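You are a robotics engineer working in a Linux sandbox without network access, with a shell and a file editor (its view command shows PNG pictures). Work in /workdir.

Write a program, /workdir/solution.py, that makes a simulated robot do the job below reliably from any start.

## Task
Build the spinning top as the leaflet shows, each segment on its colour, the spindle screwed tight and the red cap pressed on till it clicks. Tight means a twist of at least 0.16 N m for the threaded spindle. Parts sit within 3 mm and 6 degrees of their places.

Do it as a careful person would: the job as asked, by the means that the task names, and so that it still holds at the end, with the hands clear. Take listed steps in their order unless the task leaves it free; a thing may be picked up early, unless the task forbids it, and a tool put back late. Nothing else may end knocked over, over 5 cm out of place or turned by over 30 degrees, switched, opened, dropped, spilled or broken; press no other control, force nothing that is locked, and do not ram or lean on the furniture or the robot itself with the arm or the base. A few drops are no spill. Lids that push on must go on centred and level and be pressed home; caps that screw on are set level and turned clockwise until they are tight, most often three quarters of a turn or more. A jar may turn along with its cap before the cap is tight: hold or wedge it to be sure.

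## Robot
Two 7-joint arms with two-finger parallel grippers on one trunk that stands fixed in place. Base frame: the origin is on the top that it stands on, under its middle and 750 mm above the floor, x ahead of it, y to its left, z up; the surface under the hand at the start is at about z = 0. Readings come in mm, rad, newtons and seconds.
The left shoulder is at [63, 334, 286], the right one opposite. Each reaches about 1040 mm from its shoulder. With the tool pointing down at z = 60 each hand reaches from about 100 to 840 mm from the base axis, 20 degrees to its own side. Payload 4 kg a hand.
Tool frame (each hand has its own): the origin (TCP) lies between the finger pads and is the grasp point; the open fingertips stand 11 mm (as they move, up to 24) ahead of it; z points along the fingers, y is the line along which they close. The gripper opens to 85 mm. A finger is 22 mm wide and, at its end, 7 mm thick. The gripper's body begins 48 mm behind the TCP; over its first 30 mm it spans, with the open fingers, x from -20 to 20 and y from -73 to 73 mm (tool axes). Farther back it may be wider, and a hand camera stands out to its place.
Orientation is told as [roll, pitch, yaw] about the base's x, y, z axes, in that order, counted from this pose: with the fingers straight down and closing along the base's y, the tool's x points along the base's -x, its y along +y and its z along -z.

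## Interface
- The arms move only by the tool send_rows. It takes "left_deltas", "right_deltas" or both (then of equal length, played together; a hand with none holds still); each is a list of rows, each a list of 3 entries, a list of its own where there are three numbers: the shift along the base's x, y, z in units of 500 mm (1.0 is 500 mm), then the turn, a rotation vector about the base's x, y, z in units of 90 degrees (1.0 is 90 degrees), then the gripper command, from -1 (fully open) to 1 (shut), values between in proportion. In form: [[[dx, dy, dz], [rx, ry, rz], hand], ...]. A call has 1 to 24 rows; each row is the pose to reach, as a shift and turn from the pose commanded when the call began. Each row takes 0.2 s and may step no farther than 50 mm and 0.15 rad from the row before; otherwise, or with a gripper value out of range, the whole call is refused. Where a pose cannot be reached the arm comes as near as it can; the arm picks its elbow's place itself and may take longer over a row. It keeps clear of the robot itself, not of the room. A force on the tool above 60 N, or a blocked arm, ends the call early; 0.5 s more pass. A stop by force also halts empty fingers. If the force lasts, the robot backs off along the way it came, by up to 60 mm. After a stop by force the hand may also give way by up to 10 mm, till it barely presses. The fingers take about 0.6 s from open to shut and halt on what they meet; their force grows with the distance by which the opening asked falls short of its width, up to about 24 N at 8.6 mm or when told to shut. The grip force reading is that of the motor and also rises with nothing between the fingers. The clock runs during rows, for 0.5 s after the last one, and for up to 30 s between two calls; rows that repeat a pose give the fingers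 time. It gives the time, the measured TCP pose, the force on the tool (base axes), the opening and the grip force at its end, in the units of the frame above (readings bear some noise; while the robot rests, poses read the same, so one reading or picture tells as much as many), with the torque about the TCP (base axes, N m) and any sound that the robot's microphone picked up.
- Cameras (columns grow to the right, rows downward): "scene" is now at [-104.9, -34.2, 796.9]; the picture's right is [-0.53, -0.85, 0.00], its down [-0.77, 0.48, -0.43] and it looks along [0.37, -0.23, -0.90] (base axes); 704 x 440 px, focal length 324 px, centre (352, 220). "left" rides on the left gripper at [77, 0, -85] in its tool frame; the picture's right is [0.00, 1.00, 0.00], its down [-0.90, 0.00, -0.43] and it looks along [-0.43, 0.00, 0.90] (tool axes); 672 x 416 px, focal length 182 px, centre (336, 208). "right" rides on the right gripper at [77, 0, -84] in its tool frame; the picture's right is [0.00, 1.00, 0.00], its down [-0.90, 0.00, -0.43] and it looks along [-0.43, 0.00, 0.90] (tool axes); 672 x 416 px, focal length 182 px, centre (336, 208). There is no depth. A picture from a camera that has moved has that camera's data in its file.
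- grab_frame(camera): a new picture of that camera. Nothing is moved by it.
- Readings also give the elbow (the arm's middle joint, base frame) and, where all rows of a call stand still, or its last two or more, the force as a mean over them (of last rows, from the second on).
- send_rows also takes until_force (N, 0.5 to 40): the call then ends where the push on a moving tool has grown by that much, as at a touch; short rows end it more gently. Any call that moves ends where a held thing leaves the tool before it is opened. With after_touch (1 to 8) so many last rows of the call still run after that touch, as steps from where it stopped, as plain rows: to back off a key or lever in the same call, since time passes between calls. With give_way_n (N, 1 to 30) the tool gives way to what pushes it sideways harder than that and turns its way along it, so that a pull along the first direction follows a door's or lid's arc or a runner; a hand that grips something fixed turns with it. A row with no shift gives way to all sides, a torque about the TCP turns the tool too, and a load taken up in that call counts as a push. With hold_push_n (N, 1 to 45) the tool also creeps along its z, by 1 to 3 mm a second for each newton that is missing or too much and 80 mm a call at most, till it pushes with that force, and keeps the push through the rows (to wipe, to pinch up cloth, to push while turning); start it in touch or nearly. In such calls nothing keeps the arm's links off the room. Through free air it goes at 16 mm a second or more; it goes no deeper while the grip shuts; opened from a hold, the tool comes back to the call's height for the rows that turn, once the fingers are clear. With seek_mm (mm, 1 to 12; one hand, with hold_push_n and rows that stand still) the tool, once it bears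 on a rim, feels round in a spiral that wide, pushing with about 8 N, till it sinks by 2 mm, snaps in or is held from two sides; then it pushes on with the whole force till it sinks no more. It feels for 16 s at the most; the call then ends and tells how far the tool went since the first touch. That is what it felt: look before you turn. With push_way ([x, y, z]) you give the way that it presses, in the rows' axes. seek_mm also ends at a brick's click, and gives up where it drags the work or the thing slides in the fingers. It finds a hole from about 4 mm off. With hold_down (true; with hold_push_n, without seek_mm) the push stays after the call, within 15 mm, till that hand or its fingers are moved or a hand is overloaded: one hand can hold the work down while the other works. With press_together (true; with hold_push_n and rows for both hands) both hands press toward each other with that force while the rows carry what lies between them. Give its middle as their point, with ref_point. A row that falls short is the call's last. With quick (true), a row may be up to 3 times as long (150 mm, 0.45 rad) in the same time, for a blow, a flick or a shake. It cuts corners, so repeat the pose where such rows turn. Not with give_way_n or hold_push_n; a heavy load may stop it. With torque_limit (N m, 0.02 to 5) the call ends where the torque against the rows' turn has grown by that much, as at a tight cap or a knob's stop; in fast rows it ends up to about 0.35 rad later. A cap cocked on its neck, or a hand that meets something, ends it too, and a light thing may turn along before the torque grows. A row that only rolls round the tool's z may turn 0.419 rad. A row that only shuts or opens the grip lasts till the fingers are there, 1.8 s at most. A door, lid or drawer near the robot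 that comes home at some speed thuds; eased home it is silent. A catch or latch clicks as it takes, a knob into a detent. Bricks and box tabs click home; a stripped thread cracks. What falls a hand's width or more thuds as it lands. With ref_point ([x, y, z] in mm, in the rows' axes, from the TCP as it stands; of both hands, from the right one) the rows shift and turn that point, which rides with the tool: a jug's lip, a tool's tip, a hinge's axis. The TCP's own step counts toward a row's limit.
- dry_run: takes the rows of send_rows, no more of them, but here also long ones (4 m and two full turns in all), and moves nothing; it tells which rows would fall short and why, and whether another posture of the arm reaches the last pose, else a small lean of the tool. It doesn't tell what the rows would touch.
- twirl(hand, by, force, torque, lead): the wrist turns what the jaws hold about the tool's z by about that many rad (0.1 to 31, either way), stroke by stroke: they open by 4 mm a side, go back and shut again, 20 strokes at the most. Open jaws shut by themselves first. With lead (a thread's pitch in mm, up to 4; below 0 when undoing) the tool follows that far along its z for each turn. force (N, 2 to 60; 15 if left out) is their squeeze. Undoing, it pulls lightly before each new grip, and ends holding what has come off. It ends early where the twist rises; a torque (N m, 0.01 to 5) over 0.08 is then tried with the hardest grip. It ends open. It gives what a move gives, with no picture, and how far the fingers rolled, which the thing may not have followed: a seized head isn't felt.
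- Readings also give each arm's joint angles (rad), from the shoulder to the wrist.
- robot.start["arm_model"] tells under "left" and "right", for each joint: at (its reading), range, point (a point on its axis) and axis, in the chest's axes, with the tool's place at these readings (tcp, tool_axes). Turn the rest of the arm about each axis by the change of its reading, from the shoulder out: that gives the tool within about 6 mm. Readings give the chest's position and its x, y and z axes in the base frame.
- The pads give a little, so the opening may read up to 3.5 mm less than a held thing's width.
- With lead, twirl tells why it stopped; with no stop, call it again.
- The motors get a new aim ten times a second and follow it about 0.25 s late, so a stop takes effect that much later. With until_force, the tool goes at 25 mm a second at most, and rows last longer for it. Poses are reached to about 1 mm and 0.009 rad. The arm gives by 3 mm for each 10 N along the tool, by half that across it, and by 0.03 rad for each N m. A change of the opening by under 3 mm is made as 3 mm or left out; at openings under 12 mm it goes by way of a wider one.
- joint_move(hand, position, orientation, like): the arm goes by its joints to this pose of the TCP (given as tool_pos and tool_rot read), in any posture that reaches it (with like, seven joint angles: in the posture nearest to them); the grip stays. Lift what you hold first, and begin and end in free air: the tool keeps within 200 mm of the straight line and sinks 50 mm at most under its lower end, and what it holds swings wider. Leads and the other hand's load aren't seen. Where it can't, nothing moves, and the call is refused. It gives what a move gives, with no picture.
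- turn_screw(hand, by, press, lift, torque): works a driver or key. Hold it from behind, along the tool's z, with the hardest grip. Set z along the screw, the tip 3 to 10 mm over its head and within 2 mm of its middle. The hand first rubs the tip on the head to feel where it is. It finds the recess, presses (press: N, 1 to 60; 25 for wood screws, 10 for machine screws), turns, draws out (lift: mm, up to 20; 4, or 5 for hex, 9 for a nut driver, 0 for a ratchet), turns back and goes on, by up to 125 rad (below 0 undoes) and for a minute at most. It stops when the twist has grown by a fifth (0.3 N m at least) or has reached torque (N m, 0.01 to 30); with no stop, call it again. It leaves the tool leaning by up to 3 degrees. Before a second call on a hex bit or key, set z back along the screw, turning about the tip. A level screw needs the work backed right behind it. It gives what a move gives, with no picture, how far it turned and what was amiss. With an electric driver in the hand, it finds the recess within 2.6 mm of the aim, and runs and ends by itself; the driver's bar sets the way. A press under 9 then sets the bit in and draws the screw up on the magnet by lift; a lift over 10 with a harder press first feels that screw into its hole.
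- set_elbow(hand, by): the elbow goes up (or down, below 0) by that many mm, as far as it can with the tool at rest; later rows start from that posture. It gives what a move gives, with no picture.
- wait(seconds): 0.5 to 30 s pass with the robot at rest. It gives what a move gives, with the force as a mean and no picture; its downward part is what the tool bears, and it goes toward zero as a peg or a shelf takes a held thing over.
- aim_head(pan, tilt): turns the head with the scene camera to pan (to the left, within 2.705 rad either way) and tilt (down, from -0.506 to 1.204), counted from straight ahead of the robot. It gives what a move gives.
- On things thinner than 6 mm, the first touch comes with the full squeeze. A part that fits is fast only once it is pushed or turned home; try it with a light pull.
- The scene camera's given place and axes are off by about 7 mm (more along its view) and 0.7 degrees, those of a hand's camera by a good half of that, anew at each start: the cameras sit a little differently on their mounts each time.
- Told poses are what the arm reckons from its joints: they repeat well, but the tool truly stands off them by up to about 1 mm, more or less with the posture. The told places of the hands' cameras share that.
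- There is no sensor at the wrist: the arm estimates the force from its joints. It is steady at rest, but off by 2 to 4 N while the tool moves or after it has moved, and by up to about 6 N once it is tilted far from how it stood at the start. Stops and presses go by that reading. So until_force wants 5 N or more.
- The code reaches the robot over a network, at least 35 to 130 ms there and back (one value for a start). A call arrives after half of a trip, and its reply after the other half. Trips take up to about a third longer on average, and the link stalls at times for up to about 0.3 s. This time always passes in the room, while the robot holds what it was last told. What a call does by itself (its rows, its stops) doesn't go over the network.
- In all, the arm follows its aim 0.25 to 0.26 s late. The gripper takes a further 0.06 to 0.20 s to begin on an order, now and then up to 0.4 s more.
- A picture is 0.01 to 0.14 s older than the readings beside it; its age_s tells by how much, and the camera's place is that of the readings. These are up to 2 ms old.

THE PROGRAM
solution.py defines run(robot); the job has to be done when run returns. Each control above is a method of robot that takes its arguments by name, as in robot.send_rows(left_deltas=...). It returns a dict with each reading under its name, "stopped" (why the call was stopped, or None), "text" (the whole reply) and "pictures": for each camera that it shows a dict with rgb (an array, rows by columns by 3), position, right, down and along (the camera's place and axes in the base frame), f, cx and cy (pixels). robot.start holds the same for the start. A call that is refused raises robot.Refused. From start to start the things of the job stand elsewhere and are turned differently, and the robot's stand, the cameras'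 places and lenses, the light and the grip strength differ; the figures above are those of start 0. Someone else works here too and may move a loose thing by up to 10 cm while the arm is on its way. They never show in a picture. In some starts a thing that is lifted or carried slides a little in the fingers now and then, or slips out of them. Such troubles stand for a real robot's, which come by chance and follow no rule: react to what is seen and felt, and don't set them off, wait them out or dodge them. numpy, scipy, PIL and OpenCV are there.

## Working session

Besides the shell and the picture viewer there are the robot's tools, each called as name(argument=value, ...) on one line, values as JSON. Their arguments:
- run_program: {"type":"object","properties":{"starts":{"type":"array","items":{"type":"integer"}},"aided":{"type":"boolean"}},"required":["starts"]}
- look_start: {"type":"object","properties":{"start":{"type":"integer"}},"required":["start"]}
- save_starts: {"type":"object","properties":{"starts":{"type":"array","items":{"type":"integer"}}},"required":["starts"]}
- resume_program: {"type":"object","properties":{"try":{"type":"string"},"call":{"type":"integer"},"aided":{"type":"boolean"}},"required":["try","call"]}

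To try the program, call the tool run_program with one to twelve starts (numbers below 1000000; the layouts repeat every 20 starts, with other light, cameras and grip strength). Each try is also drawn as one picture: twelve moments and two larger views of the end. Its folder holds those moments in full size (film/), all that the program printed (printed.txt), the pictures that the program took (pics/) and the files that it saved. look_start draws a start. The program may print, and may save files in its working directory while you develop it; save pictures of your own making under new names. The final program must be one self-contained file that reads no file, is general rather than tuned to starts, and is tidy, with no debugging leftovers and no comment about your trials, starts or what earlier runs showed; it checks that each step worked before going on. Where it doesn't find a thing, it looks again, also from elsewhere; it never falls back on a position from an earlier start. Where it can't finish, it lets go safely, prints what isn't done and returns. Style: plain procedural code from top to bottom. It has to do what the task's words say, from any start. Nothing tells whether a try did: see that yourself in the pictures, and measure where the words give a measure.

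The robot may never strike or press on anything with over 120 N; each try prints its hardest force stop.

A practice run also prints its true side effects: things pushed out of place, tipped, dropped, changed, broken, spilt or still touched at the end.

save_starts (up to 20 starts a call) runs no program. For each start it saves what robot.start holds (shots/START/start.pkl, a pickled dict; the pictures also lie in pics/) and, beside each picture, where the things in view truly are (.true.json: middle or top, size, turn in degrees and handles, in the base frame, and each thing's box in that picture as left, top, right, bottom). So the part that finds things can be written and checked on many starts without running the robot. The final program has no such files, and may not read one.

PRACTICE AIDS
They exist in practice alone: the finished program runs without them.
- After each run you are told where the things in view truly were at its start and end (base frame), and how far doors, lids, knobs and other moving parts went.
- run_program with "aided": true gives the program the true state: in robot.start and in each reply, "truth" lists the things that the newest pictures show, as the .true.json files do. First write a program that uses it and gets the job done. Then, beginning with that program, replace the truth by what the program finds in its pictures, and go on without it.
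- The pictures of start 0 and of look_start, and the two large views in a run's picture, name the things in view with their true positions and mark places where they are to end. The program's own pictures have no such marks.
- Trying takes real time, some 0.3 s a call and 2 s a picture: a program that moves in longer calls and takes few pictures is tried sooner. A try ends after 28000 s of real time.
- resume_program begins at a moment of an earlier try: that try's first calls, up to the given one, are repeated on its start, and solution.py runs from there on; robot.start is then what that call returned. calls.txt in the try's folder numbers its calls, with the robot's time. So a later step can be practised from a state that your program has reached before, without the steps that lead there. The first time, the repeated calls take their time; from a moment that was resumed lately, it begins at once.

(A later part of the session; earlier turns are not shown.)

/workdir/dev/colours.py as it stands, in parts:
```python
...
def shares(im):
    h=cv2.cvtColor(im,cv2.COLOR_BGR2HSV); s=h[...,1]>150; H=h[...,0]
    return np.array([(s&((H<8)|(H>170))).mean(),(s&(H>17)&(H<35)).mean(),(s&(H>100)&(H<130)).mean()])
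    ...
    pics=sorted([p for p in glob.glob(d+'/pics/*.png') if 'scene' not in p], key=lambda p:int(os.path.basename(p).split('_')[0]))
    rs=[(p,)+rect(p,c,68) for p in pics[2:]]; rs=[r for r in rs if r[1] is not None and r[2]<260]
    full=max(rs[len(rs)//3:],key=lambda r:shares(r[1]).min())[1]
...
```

View /workdir/tmp/colours_055.png

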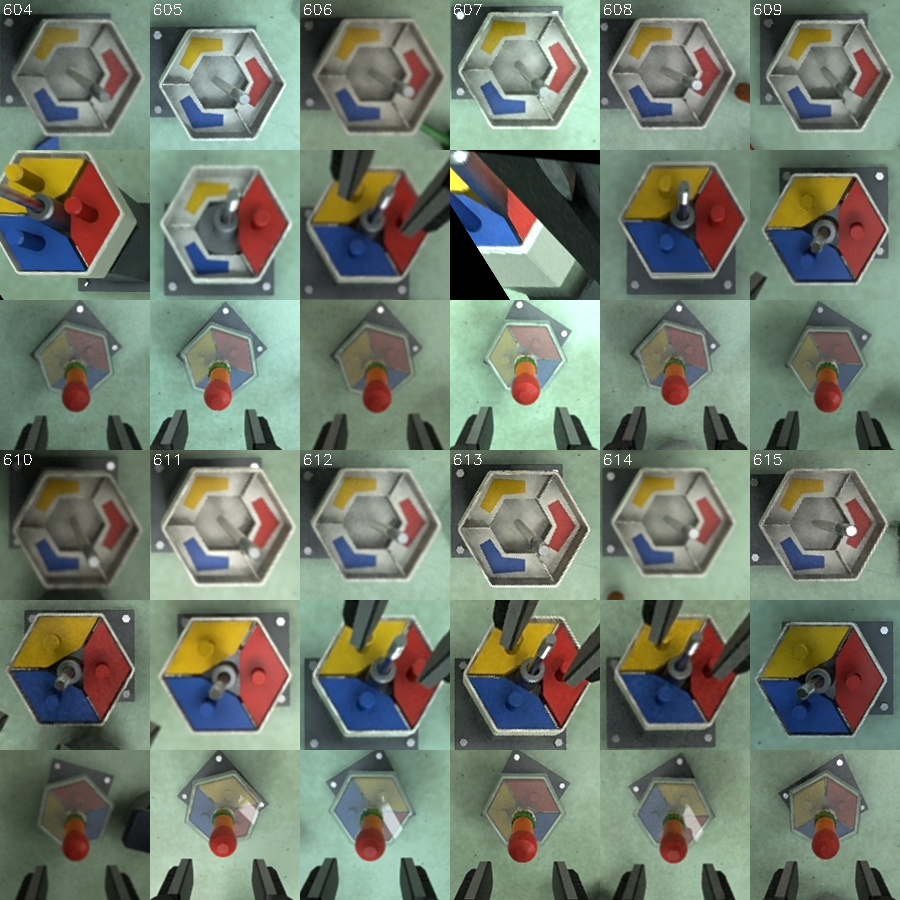

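View /workdir/tmp/ballast055.png

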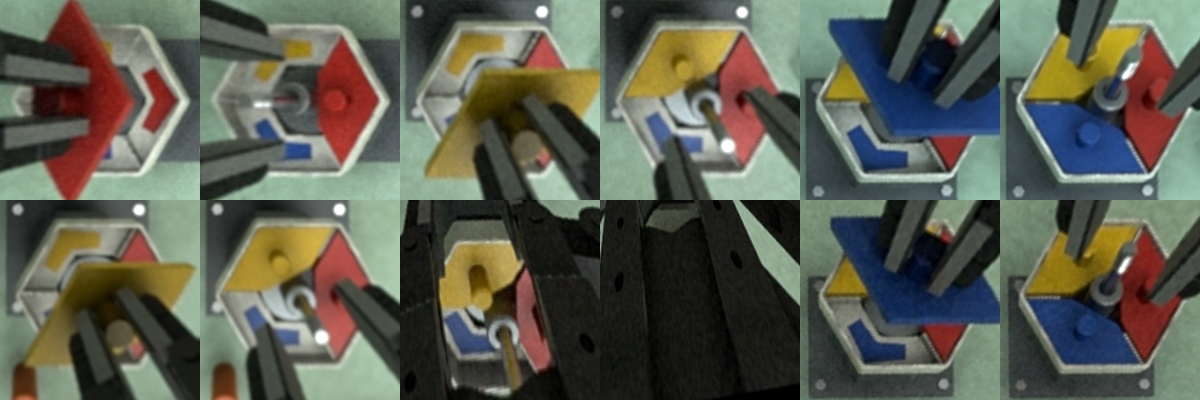

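run_program(starts=[616,617,618,619,7100,7101,7102,7103,7107,7110,7111,7113])

```text
start 616: the program ran to its end; ended at 748 s after 385 calls; force stops 0; side effects: none; picture: runs/056_start616/film.png
truly, at the start (base frame, mm): ballast weight middle [190.0, 384.0, 13.0], turned 60.0 degrees; colour segment middle [172.0, 236.0, 10.0], turned -43.0 degrees; colour segment middle [526.0, 326.0, 10.0], turned -74.0 degrees; colour segment middle [371.0, 226.0, 10.0], turned 163.0 degrees; dome lid middle [375.0, -400.0, 18.0], turned -57.0 degrees; grip sleeve middle [187.0, -154.0, 19.0], turned 176.0 degrees; threaded spindle middle [292.0, -206.0, 10.0], turned -54.0 degrees; end cap middle [222.0, -211.0, 11.0], turned -95.0 degrees; spinning top body middle [293.0, 10.0, 62.0], turned -90.0 degrees; leaflet middle [568.0, -18.0, 133.0], turned -93.0 degrees
truly, at the end (base frame, mm): ballast weight middle [292.0, 10.0, 69.0], turned -95.0 degrees; colour segment middle [292.0, -20.0, 75.0], turned -93.0 degrees; colour segment middle [319.0, 24.0, 75.0], turned 27.0 degrees; colour segment middle [268.0, 26.0, 75.0], turned 147.0 degrees; dome lid middle [293.0, 10.0, 87.0], turned 86.0 degrees; grip sleeve middle [293.0, 9.0, 140.0], turned -162.0 degrees; threaded spindle middle [293.0, 10.0, 138.0], turned 53.0 degrees; end cap middle [293.0, 10.0, 173.0], turned 32.0 degrees; wafer cone middle [387.0, -732.0, 49.0], turned -90.0 degrees; wafer rim middle [277.0, -715.0, 9.0], turned -98.0 degrees; wafer cone middle [387.0, -800.0, 49.0], turned -90.0 degrees
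The top is built.

start 617: the program ran to its end; ended at 731 s after 385 calls; force stops 0; side effects: none; picture: runs/056_start617/film.png
truly, at the start (base frame, mm): ballast weight middle [297.0, 347.0, 13.0], turned 32.0 degrees; colour segment middle [111.0, 153.0, 10.0], turned 112.0 degrees; colour segment middle [319.0, 503.0, 10.0], turned -92.0 degrees; colour segment middle [238.0, 228.0, 10.0], turned 10.0 degrees; dome lid middle [190.0, -192.0, 18.0], turned -36.0 degrees; grip sleeve middle [305.0, -123.0, 19.0], turned -91.0 degrees; threaded spindle middle [352.0, -248.0, 10.0], turned -16.0 degrees; end cap middle [134.0, -18.0, 11.0], turned -16.0 degrees; leaflet middle [530.0, 92.0, 133.0], turned -71.0 degrees; spinning top body middle [293.0, 110.0, 62.0], turned -90.0 degrees
truly, at the end (base frame, mm): ballast weight middle [293.0, 110.0, 68.0], turned 130.0 degrees; colour segment middle [293.0, 80.0, 74.0], turned -90.0 degrees; colour segment middle [319.0, 125.0, 74.0], turned 29.0 degrees; colour segment middle [267.0, 125.0, 74.0], turned 149.0 degrees; dome lid middle [293.0, 110.0, 86.0], turned 30.0 degrees; grip sleeve middle [293.0, 109.0, 139.0], turned 45.0 degrees; threaded spindle middle [293.0, 110.0, 137.0], turned 65.0 degrees; end cap middle [293.0, 110.0, 172.0], turned -16.0 degrees; wafer cone middle [387.0, -632.0, 49.0], turned -90.0 degrees; wafer rim middle [277.0, -615.0, 9.0], turned -98.0 degrees; wafer cone middle [387.0, -700.0, 49.0], turned -90.0 degrees; wooden cone stand middle [387.0, -700.0, 33.0], turned -90.0 degrees; wafer cone middle [387.0, -768.0, 49.0], turned -90.0 degrees
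The top is built.

start 618: the program ran to its end; ended at 736 s after 349 calls; force stops 0; side effects: none; picture: runs/056_start618/film.png
truly, at the start (base frame, mm): ballast weight middle [224.0, 96.0, 13.0], turned -137.0 degrees; colour segment middle [177.0, 192.0, 10.0], turned 2.0 degrees; colour segment middle [396.0, 231.0, 10.0], turned 136.0 degrees; colour segment middle [351.0, 123.0, 10.0], turned 155.0 degrees; dome lid middle [71.0, -166.0, 18.0], turned -28.0 degrees; grip sleeve middle [279.0, -157.0, 19.0], turned 70.0 degrees; threaded spindle middle [482.0, -400.0, 10.0], turned -33.0 degrees; end cap middle [333.0, -313.0, 11.0], turned 137.0 degrees; leaflet middle [553.0, 54.0, 133.0], turned -91.0 degrees; spinning top body middle [293.0, -40.0, 62.0], turned -90.0 degrees
truly, at the end (base frame, mm): ballast weight middle [293.0, -40.0, 68.0], turned 82.0 degrees; colour segment middle [292.0, -70.0, 74.0], turned -90.0 degrees; colour segment middle [319.0, -25.0, 74.0], turned 29.0 degrees; colour segment middle [267.0, -25.0, 74.0], turned 149.0 degrees; dome lid middle [293.0, -40.0, 86.0], turned 149.0 degrees; grip sleeve middle [294.0, -40.0, 139.0], turned 122.0 degrees; threaded spindle middle [293.0, -40.0, 137.0], turned 37.0 degrees; end cap middle [293.0, -40.0, 172.0], turned -24.0 degrees; wafer cone middle [387.0, -782.0, 49.0], turned -90.0 degrees; wafer rim middle [277.0, -765.0, 9.0], turned -98.0 degrees
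The top is built.

start 619: the program ran to its end; ended at 847 s after 417 calls; force stops 0; side effects: none; picture: runs/056_start619/film.png
truly, at the start (base frame, mm): ballast weight middle [370.0, -145.0, 13.0], turned 52.0 degrees; colour segment middle [449.0, 408.0, 10.0], turned 111.0 degrees; colour segment middle [402.0, 24.0, 10.0], turned 179.0 degrees; colour segment middle [303.0, 168.0, 10.0], turned 94.0 degrees; dome lid middle [61.0, -114.0, 18.0], turned 177.0 degrees; grip sleeve middle [275.0, -411.0, 19.0], turned -20.0 degrees; threaded spindle middle [242.0, -111.0, 10.0], turned 161.0 degrees; end cap middle [159.0, -254.0, 11.0], turned 65.0 degrees; spinning top body middle [293.0, 10.0, 62.0], turned -90.0 degrees; leaflet middle [536.0, 99.0, 133.0], turned -91.0 degrees
truly, at the end (base frame, mm): ballast weight middle [293.0, 10.0, 68.0], turned -143.0 degrees; colour segment middle [293.0, -20.0, 74.0], turned -89.0 degrees; colour segment middle [318.0, 26.0, 74.0], turned 30.0 degrees; colour segment middle [267.0, 24.0, 74.0], turned 150.0 degrees; dome lid middle [293.0, 10.0, 86.0], turned -90.0 degrees; grip sleeve middle [293.0, 10.0, 139.0], turned -155.0 degrees; threaded spindle middle [293.0, 10.0, 137.0], turned 43.0 degrees; end cap middle [293.0, 10.0, 172.0], turned 18.0 degrees; wafer cone middle [387.0, -732.0, 49.0], turned -90.0 degrees; wafer rim middle [277.0, -715.0, 9.0], turned -98.0 degrees; wafer cone middle [387.0, -800.0, 49.0], turned -90.0 degrees
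The top is built.

start 7100: the program ran to its end; ended at 753 s after 386 calls; force stops 0; side effects: none; picture: runs/056_start7100/film.png
truly, at the start (base frame, mm): ballast weight middle [348.0, -49.0, 13.0], turned 8.0 degrees; colour segment middle [109.0, 35.0, 10.0], turned 129.0 degrees; colour segment middle [283.0, 63.0, 10.0], turned 38.0 degrees; colour segment middle [93.0, -158.0, 10.0], turned 132.0 degrees; dome lid middle [347.0, -358.0, 18.0], turned 121.0 degrees; grip sleeve middle [179.0, -634.0, 19.0], turned -9.0 degrees; threaded spindle middle [487.0, -425.0, 10.0], turned -148.0 degrees; end cap middle [239.0, -639.0, 11.0], turned 13.0 degrees; leaflet middle [550.0, -92.0, 133.0], turned -88.0 degrees; wafer cone middle [387.0, -932.0, 49.0], turned -90.0 degrees; spinning top body middle [293.0, -190.0, 62.0], turned -90.0 degrees; wafer rim middle [277.0, -915.0, 9.0], turned -98.0 degrees; wafer cone middle [387.0, -1000.0, 49.0], turned -90.0 degrees
truly, at the end (base frame, mm): ballast weight middle [294.0, -190.0, 69.0], turned 116.0 degrees; colour segment middle [292.0, -220.0, 75.0], turned -93.0 degrees; colour segment middle [319.0, -176.0, 75.0], turned 27.0 degrees; colour segment middle [268.0, -174.0, 75.0], turned 148.0 degrees; dome lid middle [293.0, -190.0, 87.0], turned -93.0 degrees; grip sleeve middle [292.0, -190.0, 140.0], turned -139.0 degrees; threaded spindle middle [293.0, -190.0, 138.0], turned -82.0 degrees; end cap middle [293.0, -190.0, 172.0], turned -135.0 degrees
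The top is built.

start 7101: the program ran to its end; ended at 1219 s after 683 calls; force stops 0; side effects: none; picture: runs/056_start7101/film.png
truly, at the start (base frame, mm): ballast weight middle [259.0, 285.0, 13.0], turned -94.0 degrees; colour segment middle [343.0, 124.0, 10.0], turned 68.0 degrees; colour segment middle [353.0, 206.0, 10.0], turned 100.0 degrees; colour segment middle [79.0, 75.0, 10.0], turned 80.0 degrees; dome lid middle [249.0, -194.0, 18.0], turned -48.0 degrees; grip sleeve middle [186.0, 37.0, 19.0], turned -27.0 degrees; threaded spindle middle [419.0, -372.0, 10.0], turned -29.0 degrees; end cap middle [186.0, -395.0, 11.0], turned -60.0 degrees; leaflet middle [550.0, -47.0, 133.0], turned -85.0 degrees; spinning top body middle [293.0, -40.0, 62.0], turned -90.0 degrees
truly, at the end (base frame, mm): colour segment middle [293.0, -70.0, 74.0], turned -91.0 degrees; colour segment middle [319.0, -26.0, 74.0], turned 30.0 degrees; colour segment middle [267.0, -25.0, 74.0], turned 150.0 degrees; dome lid middle [293.0, -40.0, 86.0], turned 29.0 degrees; grip sleeve middle [294.0, -39.0, 139.0], turned -152.0 degrees; threaded spindle middle [293.0, -40.0, 137.0], turned 60.0 degrees; end cap middle [293.0, -40.0, 172.0], turned 104.0 degrees; wafer cone middle [387.0, -782.0, 49.0], turned -90.0 degrees; wafer rim middle [277.0, -765.0, 9.0], turned -98.0 degrees
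Setback: the red slipped out of the fingers
Setback: the red slipped out of the fingers
Setback: the lid slipped out of the fingers
Setback: the cap slipped out of the fingers
The top is built.

start 7102: the program ran to its end; ended at 776 s after 389 calls; force stops 0; side effects: none; picture: runs/056_start7102/film.png
truly, at the start (base frame, mm): ballast weight middle [387.0, 185.0, 13.0], turned -157.0 degrees; colour segment middle [422.0, 286.0, 10.0], turned 49.0 degrees; colour segment middle [185.0, 346.0, 10.0], turned -138.0 degrees; colour segment middle [62.0, 122.0, 10.0], turned -140.0 degrees; dome lid middle [338.0, -146.0, 18.0], turned -53.0 degrees; grip sleeve middle [284.0, 114.0, 19.0], turned 17.0 degrees; threaded spindle middle [106.0, -106.0, 10.0], turned 26.0 degrees; end cap middle [366.0, -344.0, 11.0], turned 107.0 degrees; leaflet middle [537.0, -25.0, 133.0], turned -90.0 degrees; spinning top body middle [293.0, 10.0, 62.0], turned -90.0 degrees
truly, at the end (base frame, mm): ballast weight middle [293.0, 9.0, 68.0], turned -54.0 degrees; colour segment middle [292.0, -20.0, 75.0], turned -92.0 degrees; colour segment middle [319.0, 24.0, 74.0], turned 28.0 degrees; colour segment middle [268.0, 26.0, 74.0], turned 148.0 degrees; dome lid middle [293.0, 10.0, 86.0], turned 89.0 degrees; grip sleeve middle [294.0, 10.0, 139.0], turned 3.0 degrees; threaded spindle middle [293.0, 10.0, 137.0], turned -79.0 degrees; end cap middle [293.0, 10.0, 172.0], turned -42.0 degrees; wafer cone middle [387.0, -732.0, 49.0], turned -90.0 degrees; wafer rim middle [277.0, -715.0, 9.0], turned -98.0 degrees; wafer cone middle [387.0, -800.0, 49.0], turned -90.0 degrees
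The top is built.

start 7103: the program ran to its end; ended at 793 s after 413 calls; force stops 0; side effects: none; picture: runs/056_start7103/film.png
truly, at the start (base frame, mm): ballast weight middle [324.0, 330.0, 13.0], turned -86.0 degrees; colour segment middle [187.0, 141.0, 10.0], turned 20.0 degrees; colour segment middle [315.0, 244.0, 10.0], turned -23.0 degrees; dome lid middle [306.0, -64.0, 18.0], turned -68.0 degrees; grip sleeve middle [237.0, -177.0, 19.0], turned -92.0 degrees; threaded spindle middle [180.0, -20.0, 10.0], turned -165.0 degrees; end cap middle [171.0, -276.0, 11.0], turned 59.0 degrees; leaflet middle [574.0, 147.0, 133.0], turned -86.0 degrees; spinning top body middle [293.0, 110.0, 62.0], turned -90.0 degrees
truly, at the end (base frame, mm): ballast weight middle [294.0, 110.0, 68.0], turned 16.0 degrees; colour segment middle [292.0, 80.0, 74.0], turned -91.0 degrees; colour segment middle [319.0, 125.0, 74.0], turned 28.0 degrees; colour segment middle [268.0, 126.0, 75.0], turned 148.0 degrees; dome lid middle [293.0, 110.0, 86.0], turned -152.0 degrees; grip sleeve middle [293.0, 109.0, 139.0], turned 37.0 degrees; threaded spindle middle [293.0, 110.0, 137.0], turned 38.0 degrees; end cap middle [293.0, 110.0, 172.0], turned 29.0 degrees; wafer cone middle [387.0, -632.0, 49.0], turned -90.0 degrees; wafer rim middle [277.0, -615.0, 9.0], turned -98.0 degrees; wafer cone middle [387.0, -700.0, 49.0], turned -90.0 degrees; wooden cone stand middle [387.0, -700.0, 33.0], turned -90.0 degrees; wafer cone middle [387.0, -768.0, 49.0], turned -90.0 degrees
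The top is built.

start 7107: the program ran to its end; ended at 876 s after 477 calls; force stops 0; side effects: none; picture: runs/056_start7107/film.png
truly, at the start (base frame, mm): ballast weight middle [273.0, 209.0, 13.0], turned -172.0 degrees; colour segment middle [173.0, 201.0, 10.0], turned -148.0 degrees; colour segment middle [275.0, 311.0, 10.0], turned 57.0 degrees; colour segment middle [225.0, 419.0, 10.0], turned 60.0 degrees; dome lid middle [129.0, -113.0, 18.0], turned 115.0 degrees; grip sleeve middle [257.0, -250.0, 19.0], turned 111.0 degrees; threaded spindle middle [346.0, -83.0, 10.0], turned -22.0 degrees; end cap middle [148.0, -309.0, 11.0], turned 69.0 degrees; leaflet middle [516.0, 62.0, 133.0], turned -89.0 degrees; spinning top body middle [243.0, 60.0, 62.0], turned -90.0 degrees
truly, at the end (base frame, mm): ballast weight middle [243.0, 60.0, 68.0], turned 47.0 degrees; colour segment middle [244.0, 30.0, 74.0], turned -91.0 degrees; colour segment middle [269.0, 75.0, 74.0], turned 30.0 degrees; colour segment middle [218.0, 75.0, 74.0], turned 150.0 degrees; dome lid middle [243.0, 60.0, 86.0], turned -90.0 degrees; grip sleeve middle [243.0, 61.0, 139.0], turned -125.0 degrees; threaded spindle middle [243.0, 60.0, 137.0], turned -91.0 degrees; end cap middle [243.0, 60.0, 172.0], turned -168.0 degrees; wafer cone middle [337.0, -682.0, 49.0], turned -90.0 degrees; wafer cone middle [337.0, -750.0, 49.0], turned -90.0 degrees; wafer rim middle [227.0, -665.0, 9.0], turned -98.0 degrees; wooden cone stand middle [337.0, -750.0, 33.0], turned -90.0 degrees; wafer cone middle [337.0, -818.0, 49.0], turned -90.0 degrees
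The top is built.

start 7110: the program ran to its end; ended at 834 s after 393 calls; force stops 0; side effects: none; picture: runs/056_start7110/film.png
truly, at the start (base frame, mm): ballast weight middle [22.0, 174.0, 13.0], turned 8.0 degrees; colour segment middle [259.0, 217.0, 10.0], turned -3.0 degrees; colour segment middle [132.0, 235.0, 10.0], turned -70.0 degrees; colour segment middle [203.0, 102.0, 10.0], turned -90.0 degrees; dome lid middle [264.0, -422.0, 18.0], turned -169.0 degrees; grip sleeve middle [-68.0, -240.0, 19.0], turned 8.0 degrees; threaded spindle middle [102.0, -126.0, 10.0], turned -97.0 degrees; end cap middle [184.0, -286.0, 11.0], turned 52.0 degrees; leaflet middle [418.0, 40.0, 133.0], turned -96.0 degrees
truly, at the end (base frame, mm): ballast weight middle [143.0, 10.0, 68.0], turned -98.0 degrees; colour segment middle [142.0, -20.0, 74.0], turned -92.0 degrees; colour segment middle [169.0, 24.0, 74.0], turned 28.0 degrees; colour segment middle [117.0, 26.0, 75.0], turned 148.0 degrees; dome lid middle [143.0, 10.0, 86.0], turned 89.0 degrees; grip sleeve middle [143.0, 10.0, 139.0], turned 93.0 degrees; threaded spindle middle [143.0, 10.0, 137.0], turned -158.0 degrees; end cap middle [143.0, 10.0, 172.0], turned 5.0 degrees; wafer cone middle [237.0, -732.0, 49.0], turned -90.0 degrees; wafer cone middle [237.0, -800.0, 49.0], turned -90.0 degrees; wafer rim middle [127.0, -715.0, 9.0], turned -98.0 degrees; wooden cone stand middle [237.0, -800.0, 33.0], turned -90.0 degrees
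The top is built.

start 7111: the program ran to its end; ended at 681 s after 346 calls; force stops 0; side effects: none; picture: runs/056_start7111/film.png
truly, at the start (base frame, mm): ballast weight middle [389.0, -21.0, 13.0], turned 178.0 degrees; colour segment middle [203.0, 286.0, 10.0], turned -56.0 degrees; colour segment middle [211.0, 130.0, 10.0], turned -167.0 degrees; colour segment middle [306.0, 61.0, 10.0], turned 171.0 degrees; dome lid middle [48.0, -180.0, 18.0], turned 140.0 degrees; grip sleeve middle [309.0, -280.0, 19.0], turned -6.0 degrees; threaded spindle middle [372.0, -342.0, 10.0], turned -106.0 degrees; end cap middle [395.0, -121.0, 11.0], turned -117.0 degrees; leaflet middle [547.0, -87.0, 133.0], turned -86.0 degrees; spinning top body middle [293.0, -90.0, 62.0], turned -90.0 degrees
truly, at the end (base frame, mm): ballast weight middle [294.0, -90.0, 68.0], turned -139.0 degrees; colour segment middle [293.0, -120.0, 74.0], turned -90.0 degrees; colour segment middle [320.0, -75.0, 74.0], turned 30.0 degrees; colour segment middle [267.0, -75.0, 74.0], turned 150.0 degrees; dome lid middle [293.0, -90.0, 86.0], turned -90.0 degrees; grip sleeve middle [293.0, -90.0, 139.0], turned 109.0 degrees; threaded spindle middle [293.0, -90.0, 137.0], turned 25.0 degrees; end cap middle [293.0, -90.0, 172.0], turned -30.0 degrees
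The top is built.

start 7113: the program ran to its end; ended at 1279 s after 758 calls; force stops 0; side effects: none; picture: runs/056_start7113/film.png
truly, at the start (base frame, mm): ballast weight middle [322.0, 76.0, 13.0], turned 96.0 degrees; colour segment middle [391.0, 187.0, 10.0], turned 90.0 degrees; colour segment middle [113.0, 105.0, 10.0], turned -98.0 degrees; colour segment middle [140.0, -26.0, 10.0], turned -62.0 degrees; dome lid middle [288.0, -425.0, 18.0], turned -101.0 degrees; threaded spindle middle [131.0, -240.0, 10.0], turned -123.0 degrees; end cap middle [259.0, -282.0, 11.0], turned 29.0 degrees; leaflet middle [533.0, -141.0, 133.0], turned -91.0 degrees; spinning top body middle [293.0, -90.0, 62.0], turned -90.0 degrees
truly, at the end (base frame, mm): ballast weight middle [293.0, -89.0, 68.0], turned -168.0 degrees; colour segment middle [292.0, -119.0, 74.0], turned -91.0 degrees; colour segment middle [319.0, -75.0, 74.0], turned 28.0 degrees; colour segment middle [268.0, -74.0, 75.0], turned 148.0 degrees; dome lid middle [293.0, -90.0, 86.0], turned 88.0 degrees; grip sleeve middle [293.0, -91.0, 139.0], turned 84.0 degrees; threaded spindle middle [293.0, -90.0, 137.0], turned 44.0 degrees; end cap middle [293.0, -90.0, 172.0], turned -156.0 degrees
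Setback: the ballast slipped out of the fingers
Setback: the sleeve slipped out of the fingers
Setback: the cap slipped out of the fingers
Setback: the cap does not stay in its place
The top is built.
```

```bash
cd /workdir && export BODIES='{12:(293,10),13:(293,-90),14:(293,110),15:(293,210),16:(293,10),17:(293,110),18:(293,-40),19:(293,10)}' && sed -i 's/rs=\[r for r in rs if r\[1\] is not None and r\[2\]<260\]/rs=[r for r in rs if r[1] is not None and r[2]<260 and (r[1].sum(-1)==0).mean()<0.1]/; s/s=h\[...,1\]>150/s=h[...,1]>115/' dev/colours.py && python3 dev/colours.py 056
md5sum solution.py runs/046_start400/solution.py runs/056_start7113/solution.py
for k in slipped "not where\|not stay"; do echo "$k: tries $(grep -l "$k" runs/04[67]_*/printed.txt runs/05[56]_*/printed.txt | wc -l), times $(cat runs/04[67]_*/printed.txt runs/05[56]_*/printed.txt | grep -c "$k")"; done; cat runs/04[67]_*/printed.txt runs/05[56]_*/printed.txt | sed 's/the [a-z]* //' | sort | uniq -c; grep -c "open(\|import os\|pickle" solution.py
```

```text
01199c46009365ad4f6f30b0e5d47430  solution.py
01199c46009365ad4f6f30b0e5d47430  runs/046_start400/solution.py
01199c46009365ad4f6f30b0e5d47430  runs/056_start7113/solution.py
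slipped: tries 12, times 30
not where\|not stay: tries 4, times 4
      1 Setback: does not stay in its place
      3 Setback: is not where it was seen
     30 Setback: slipped out of the fingers
     48 The top is built.
0
```

View /workdir/tmp/colours_056.png

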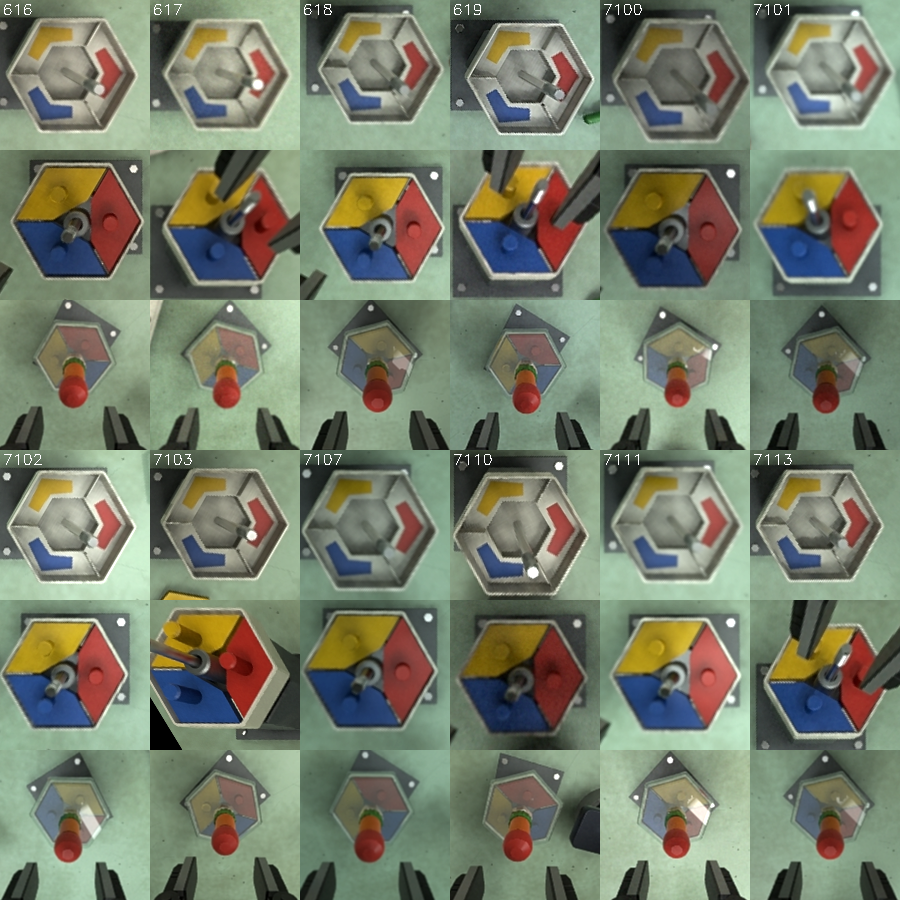

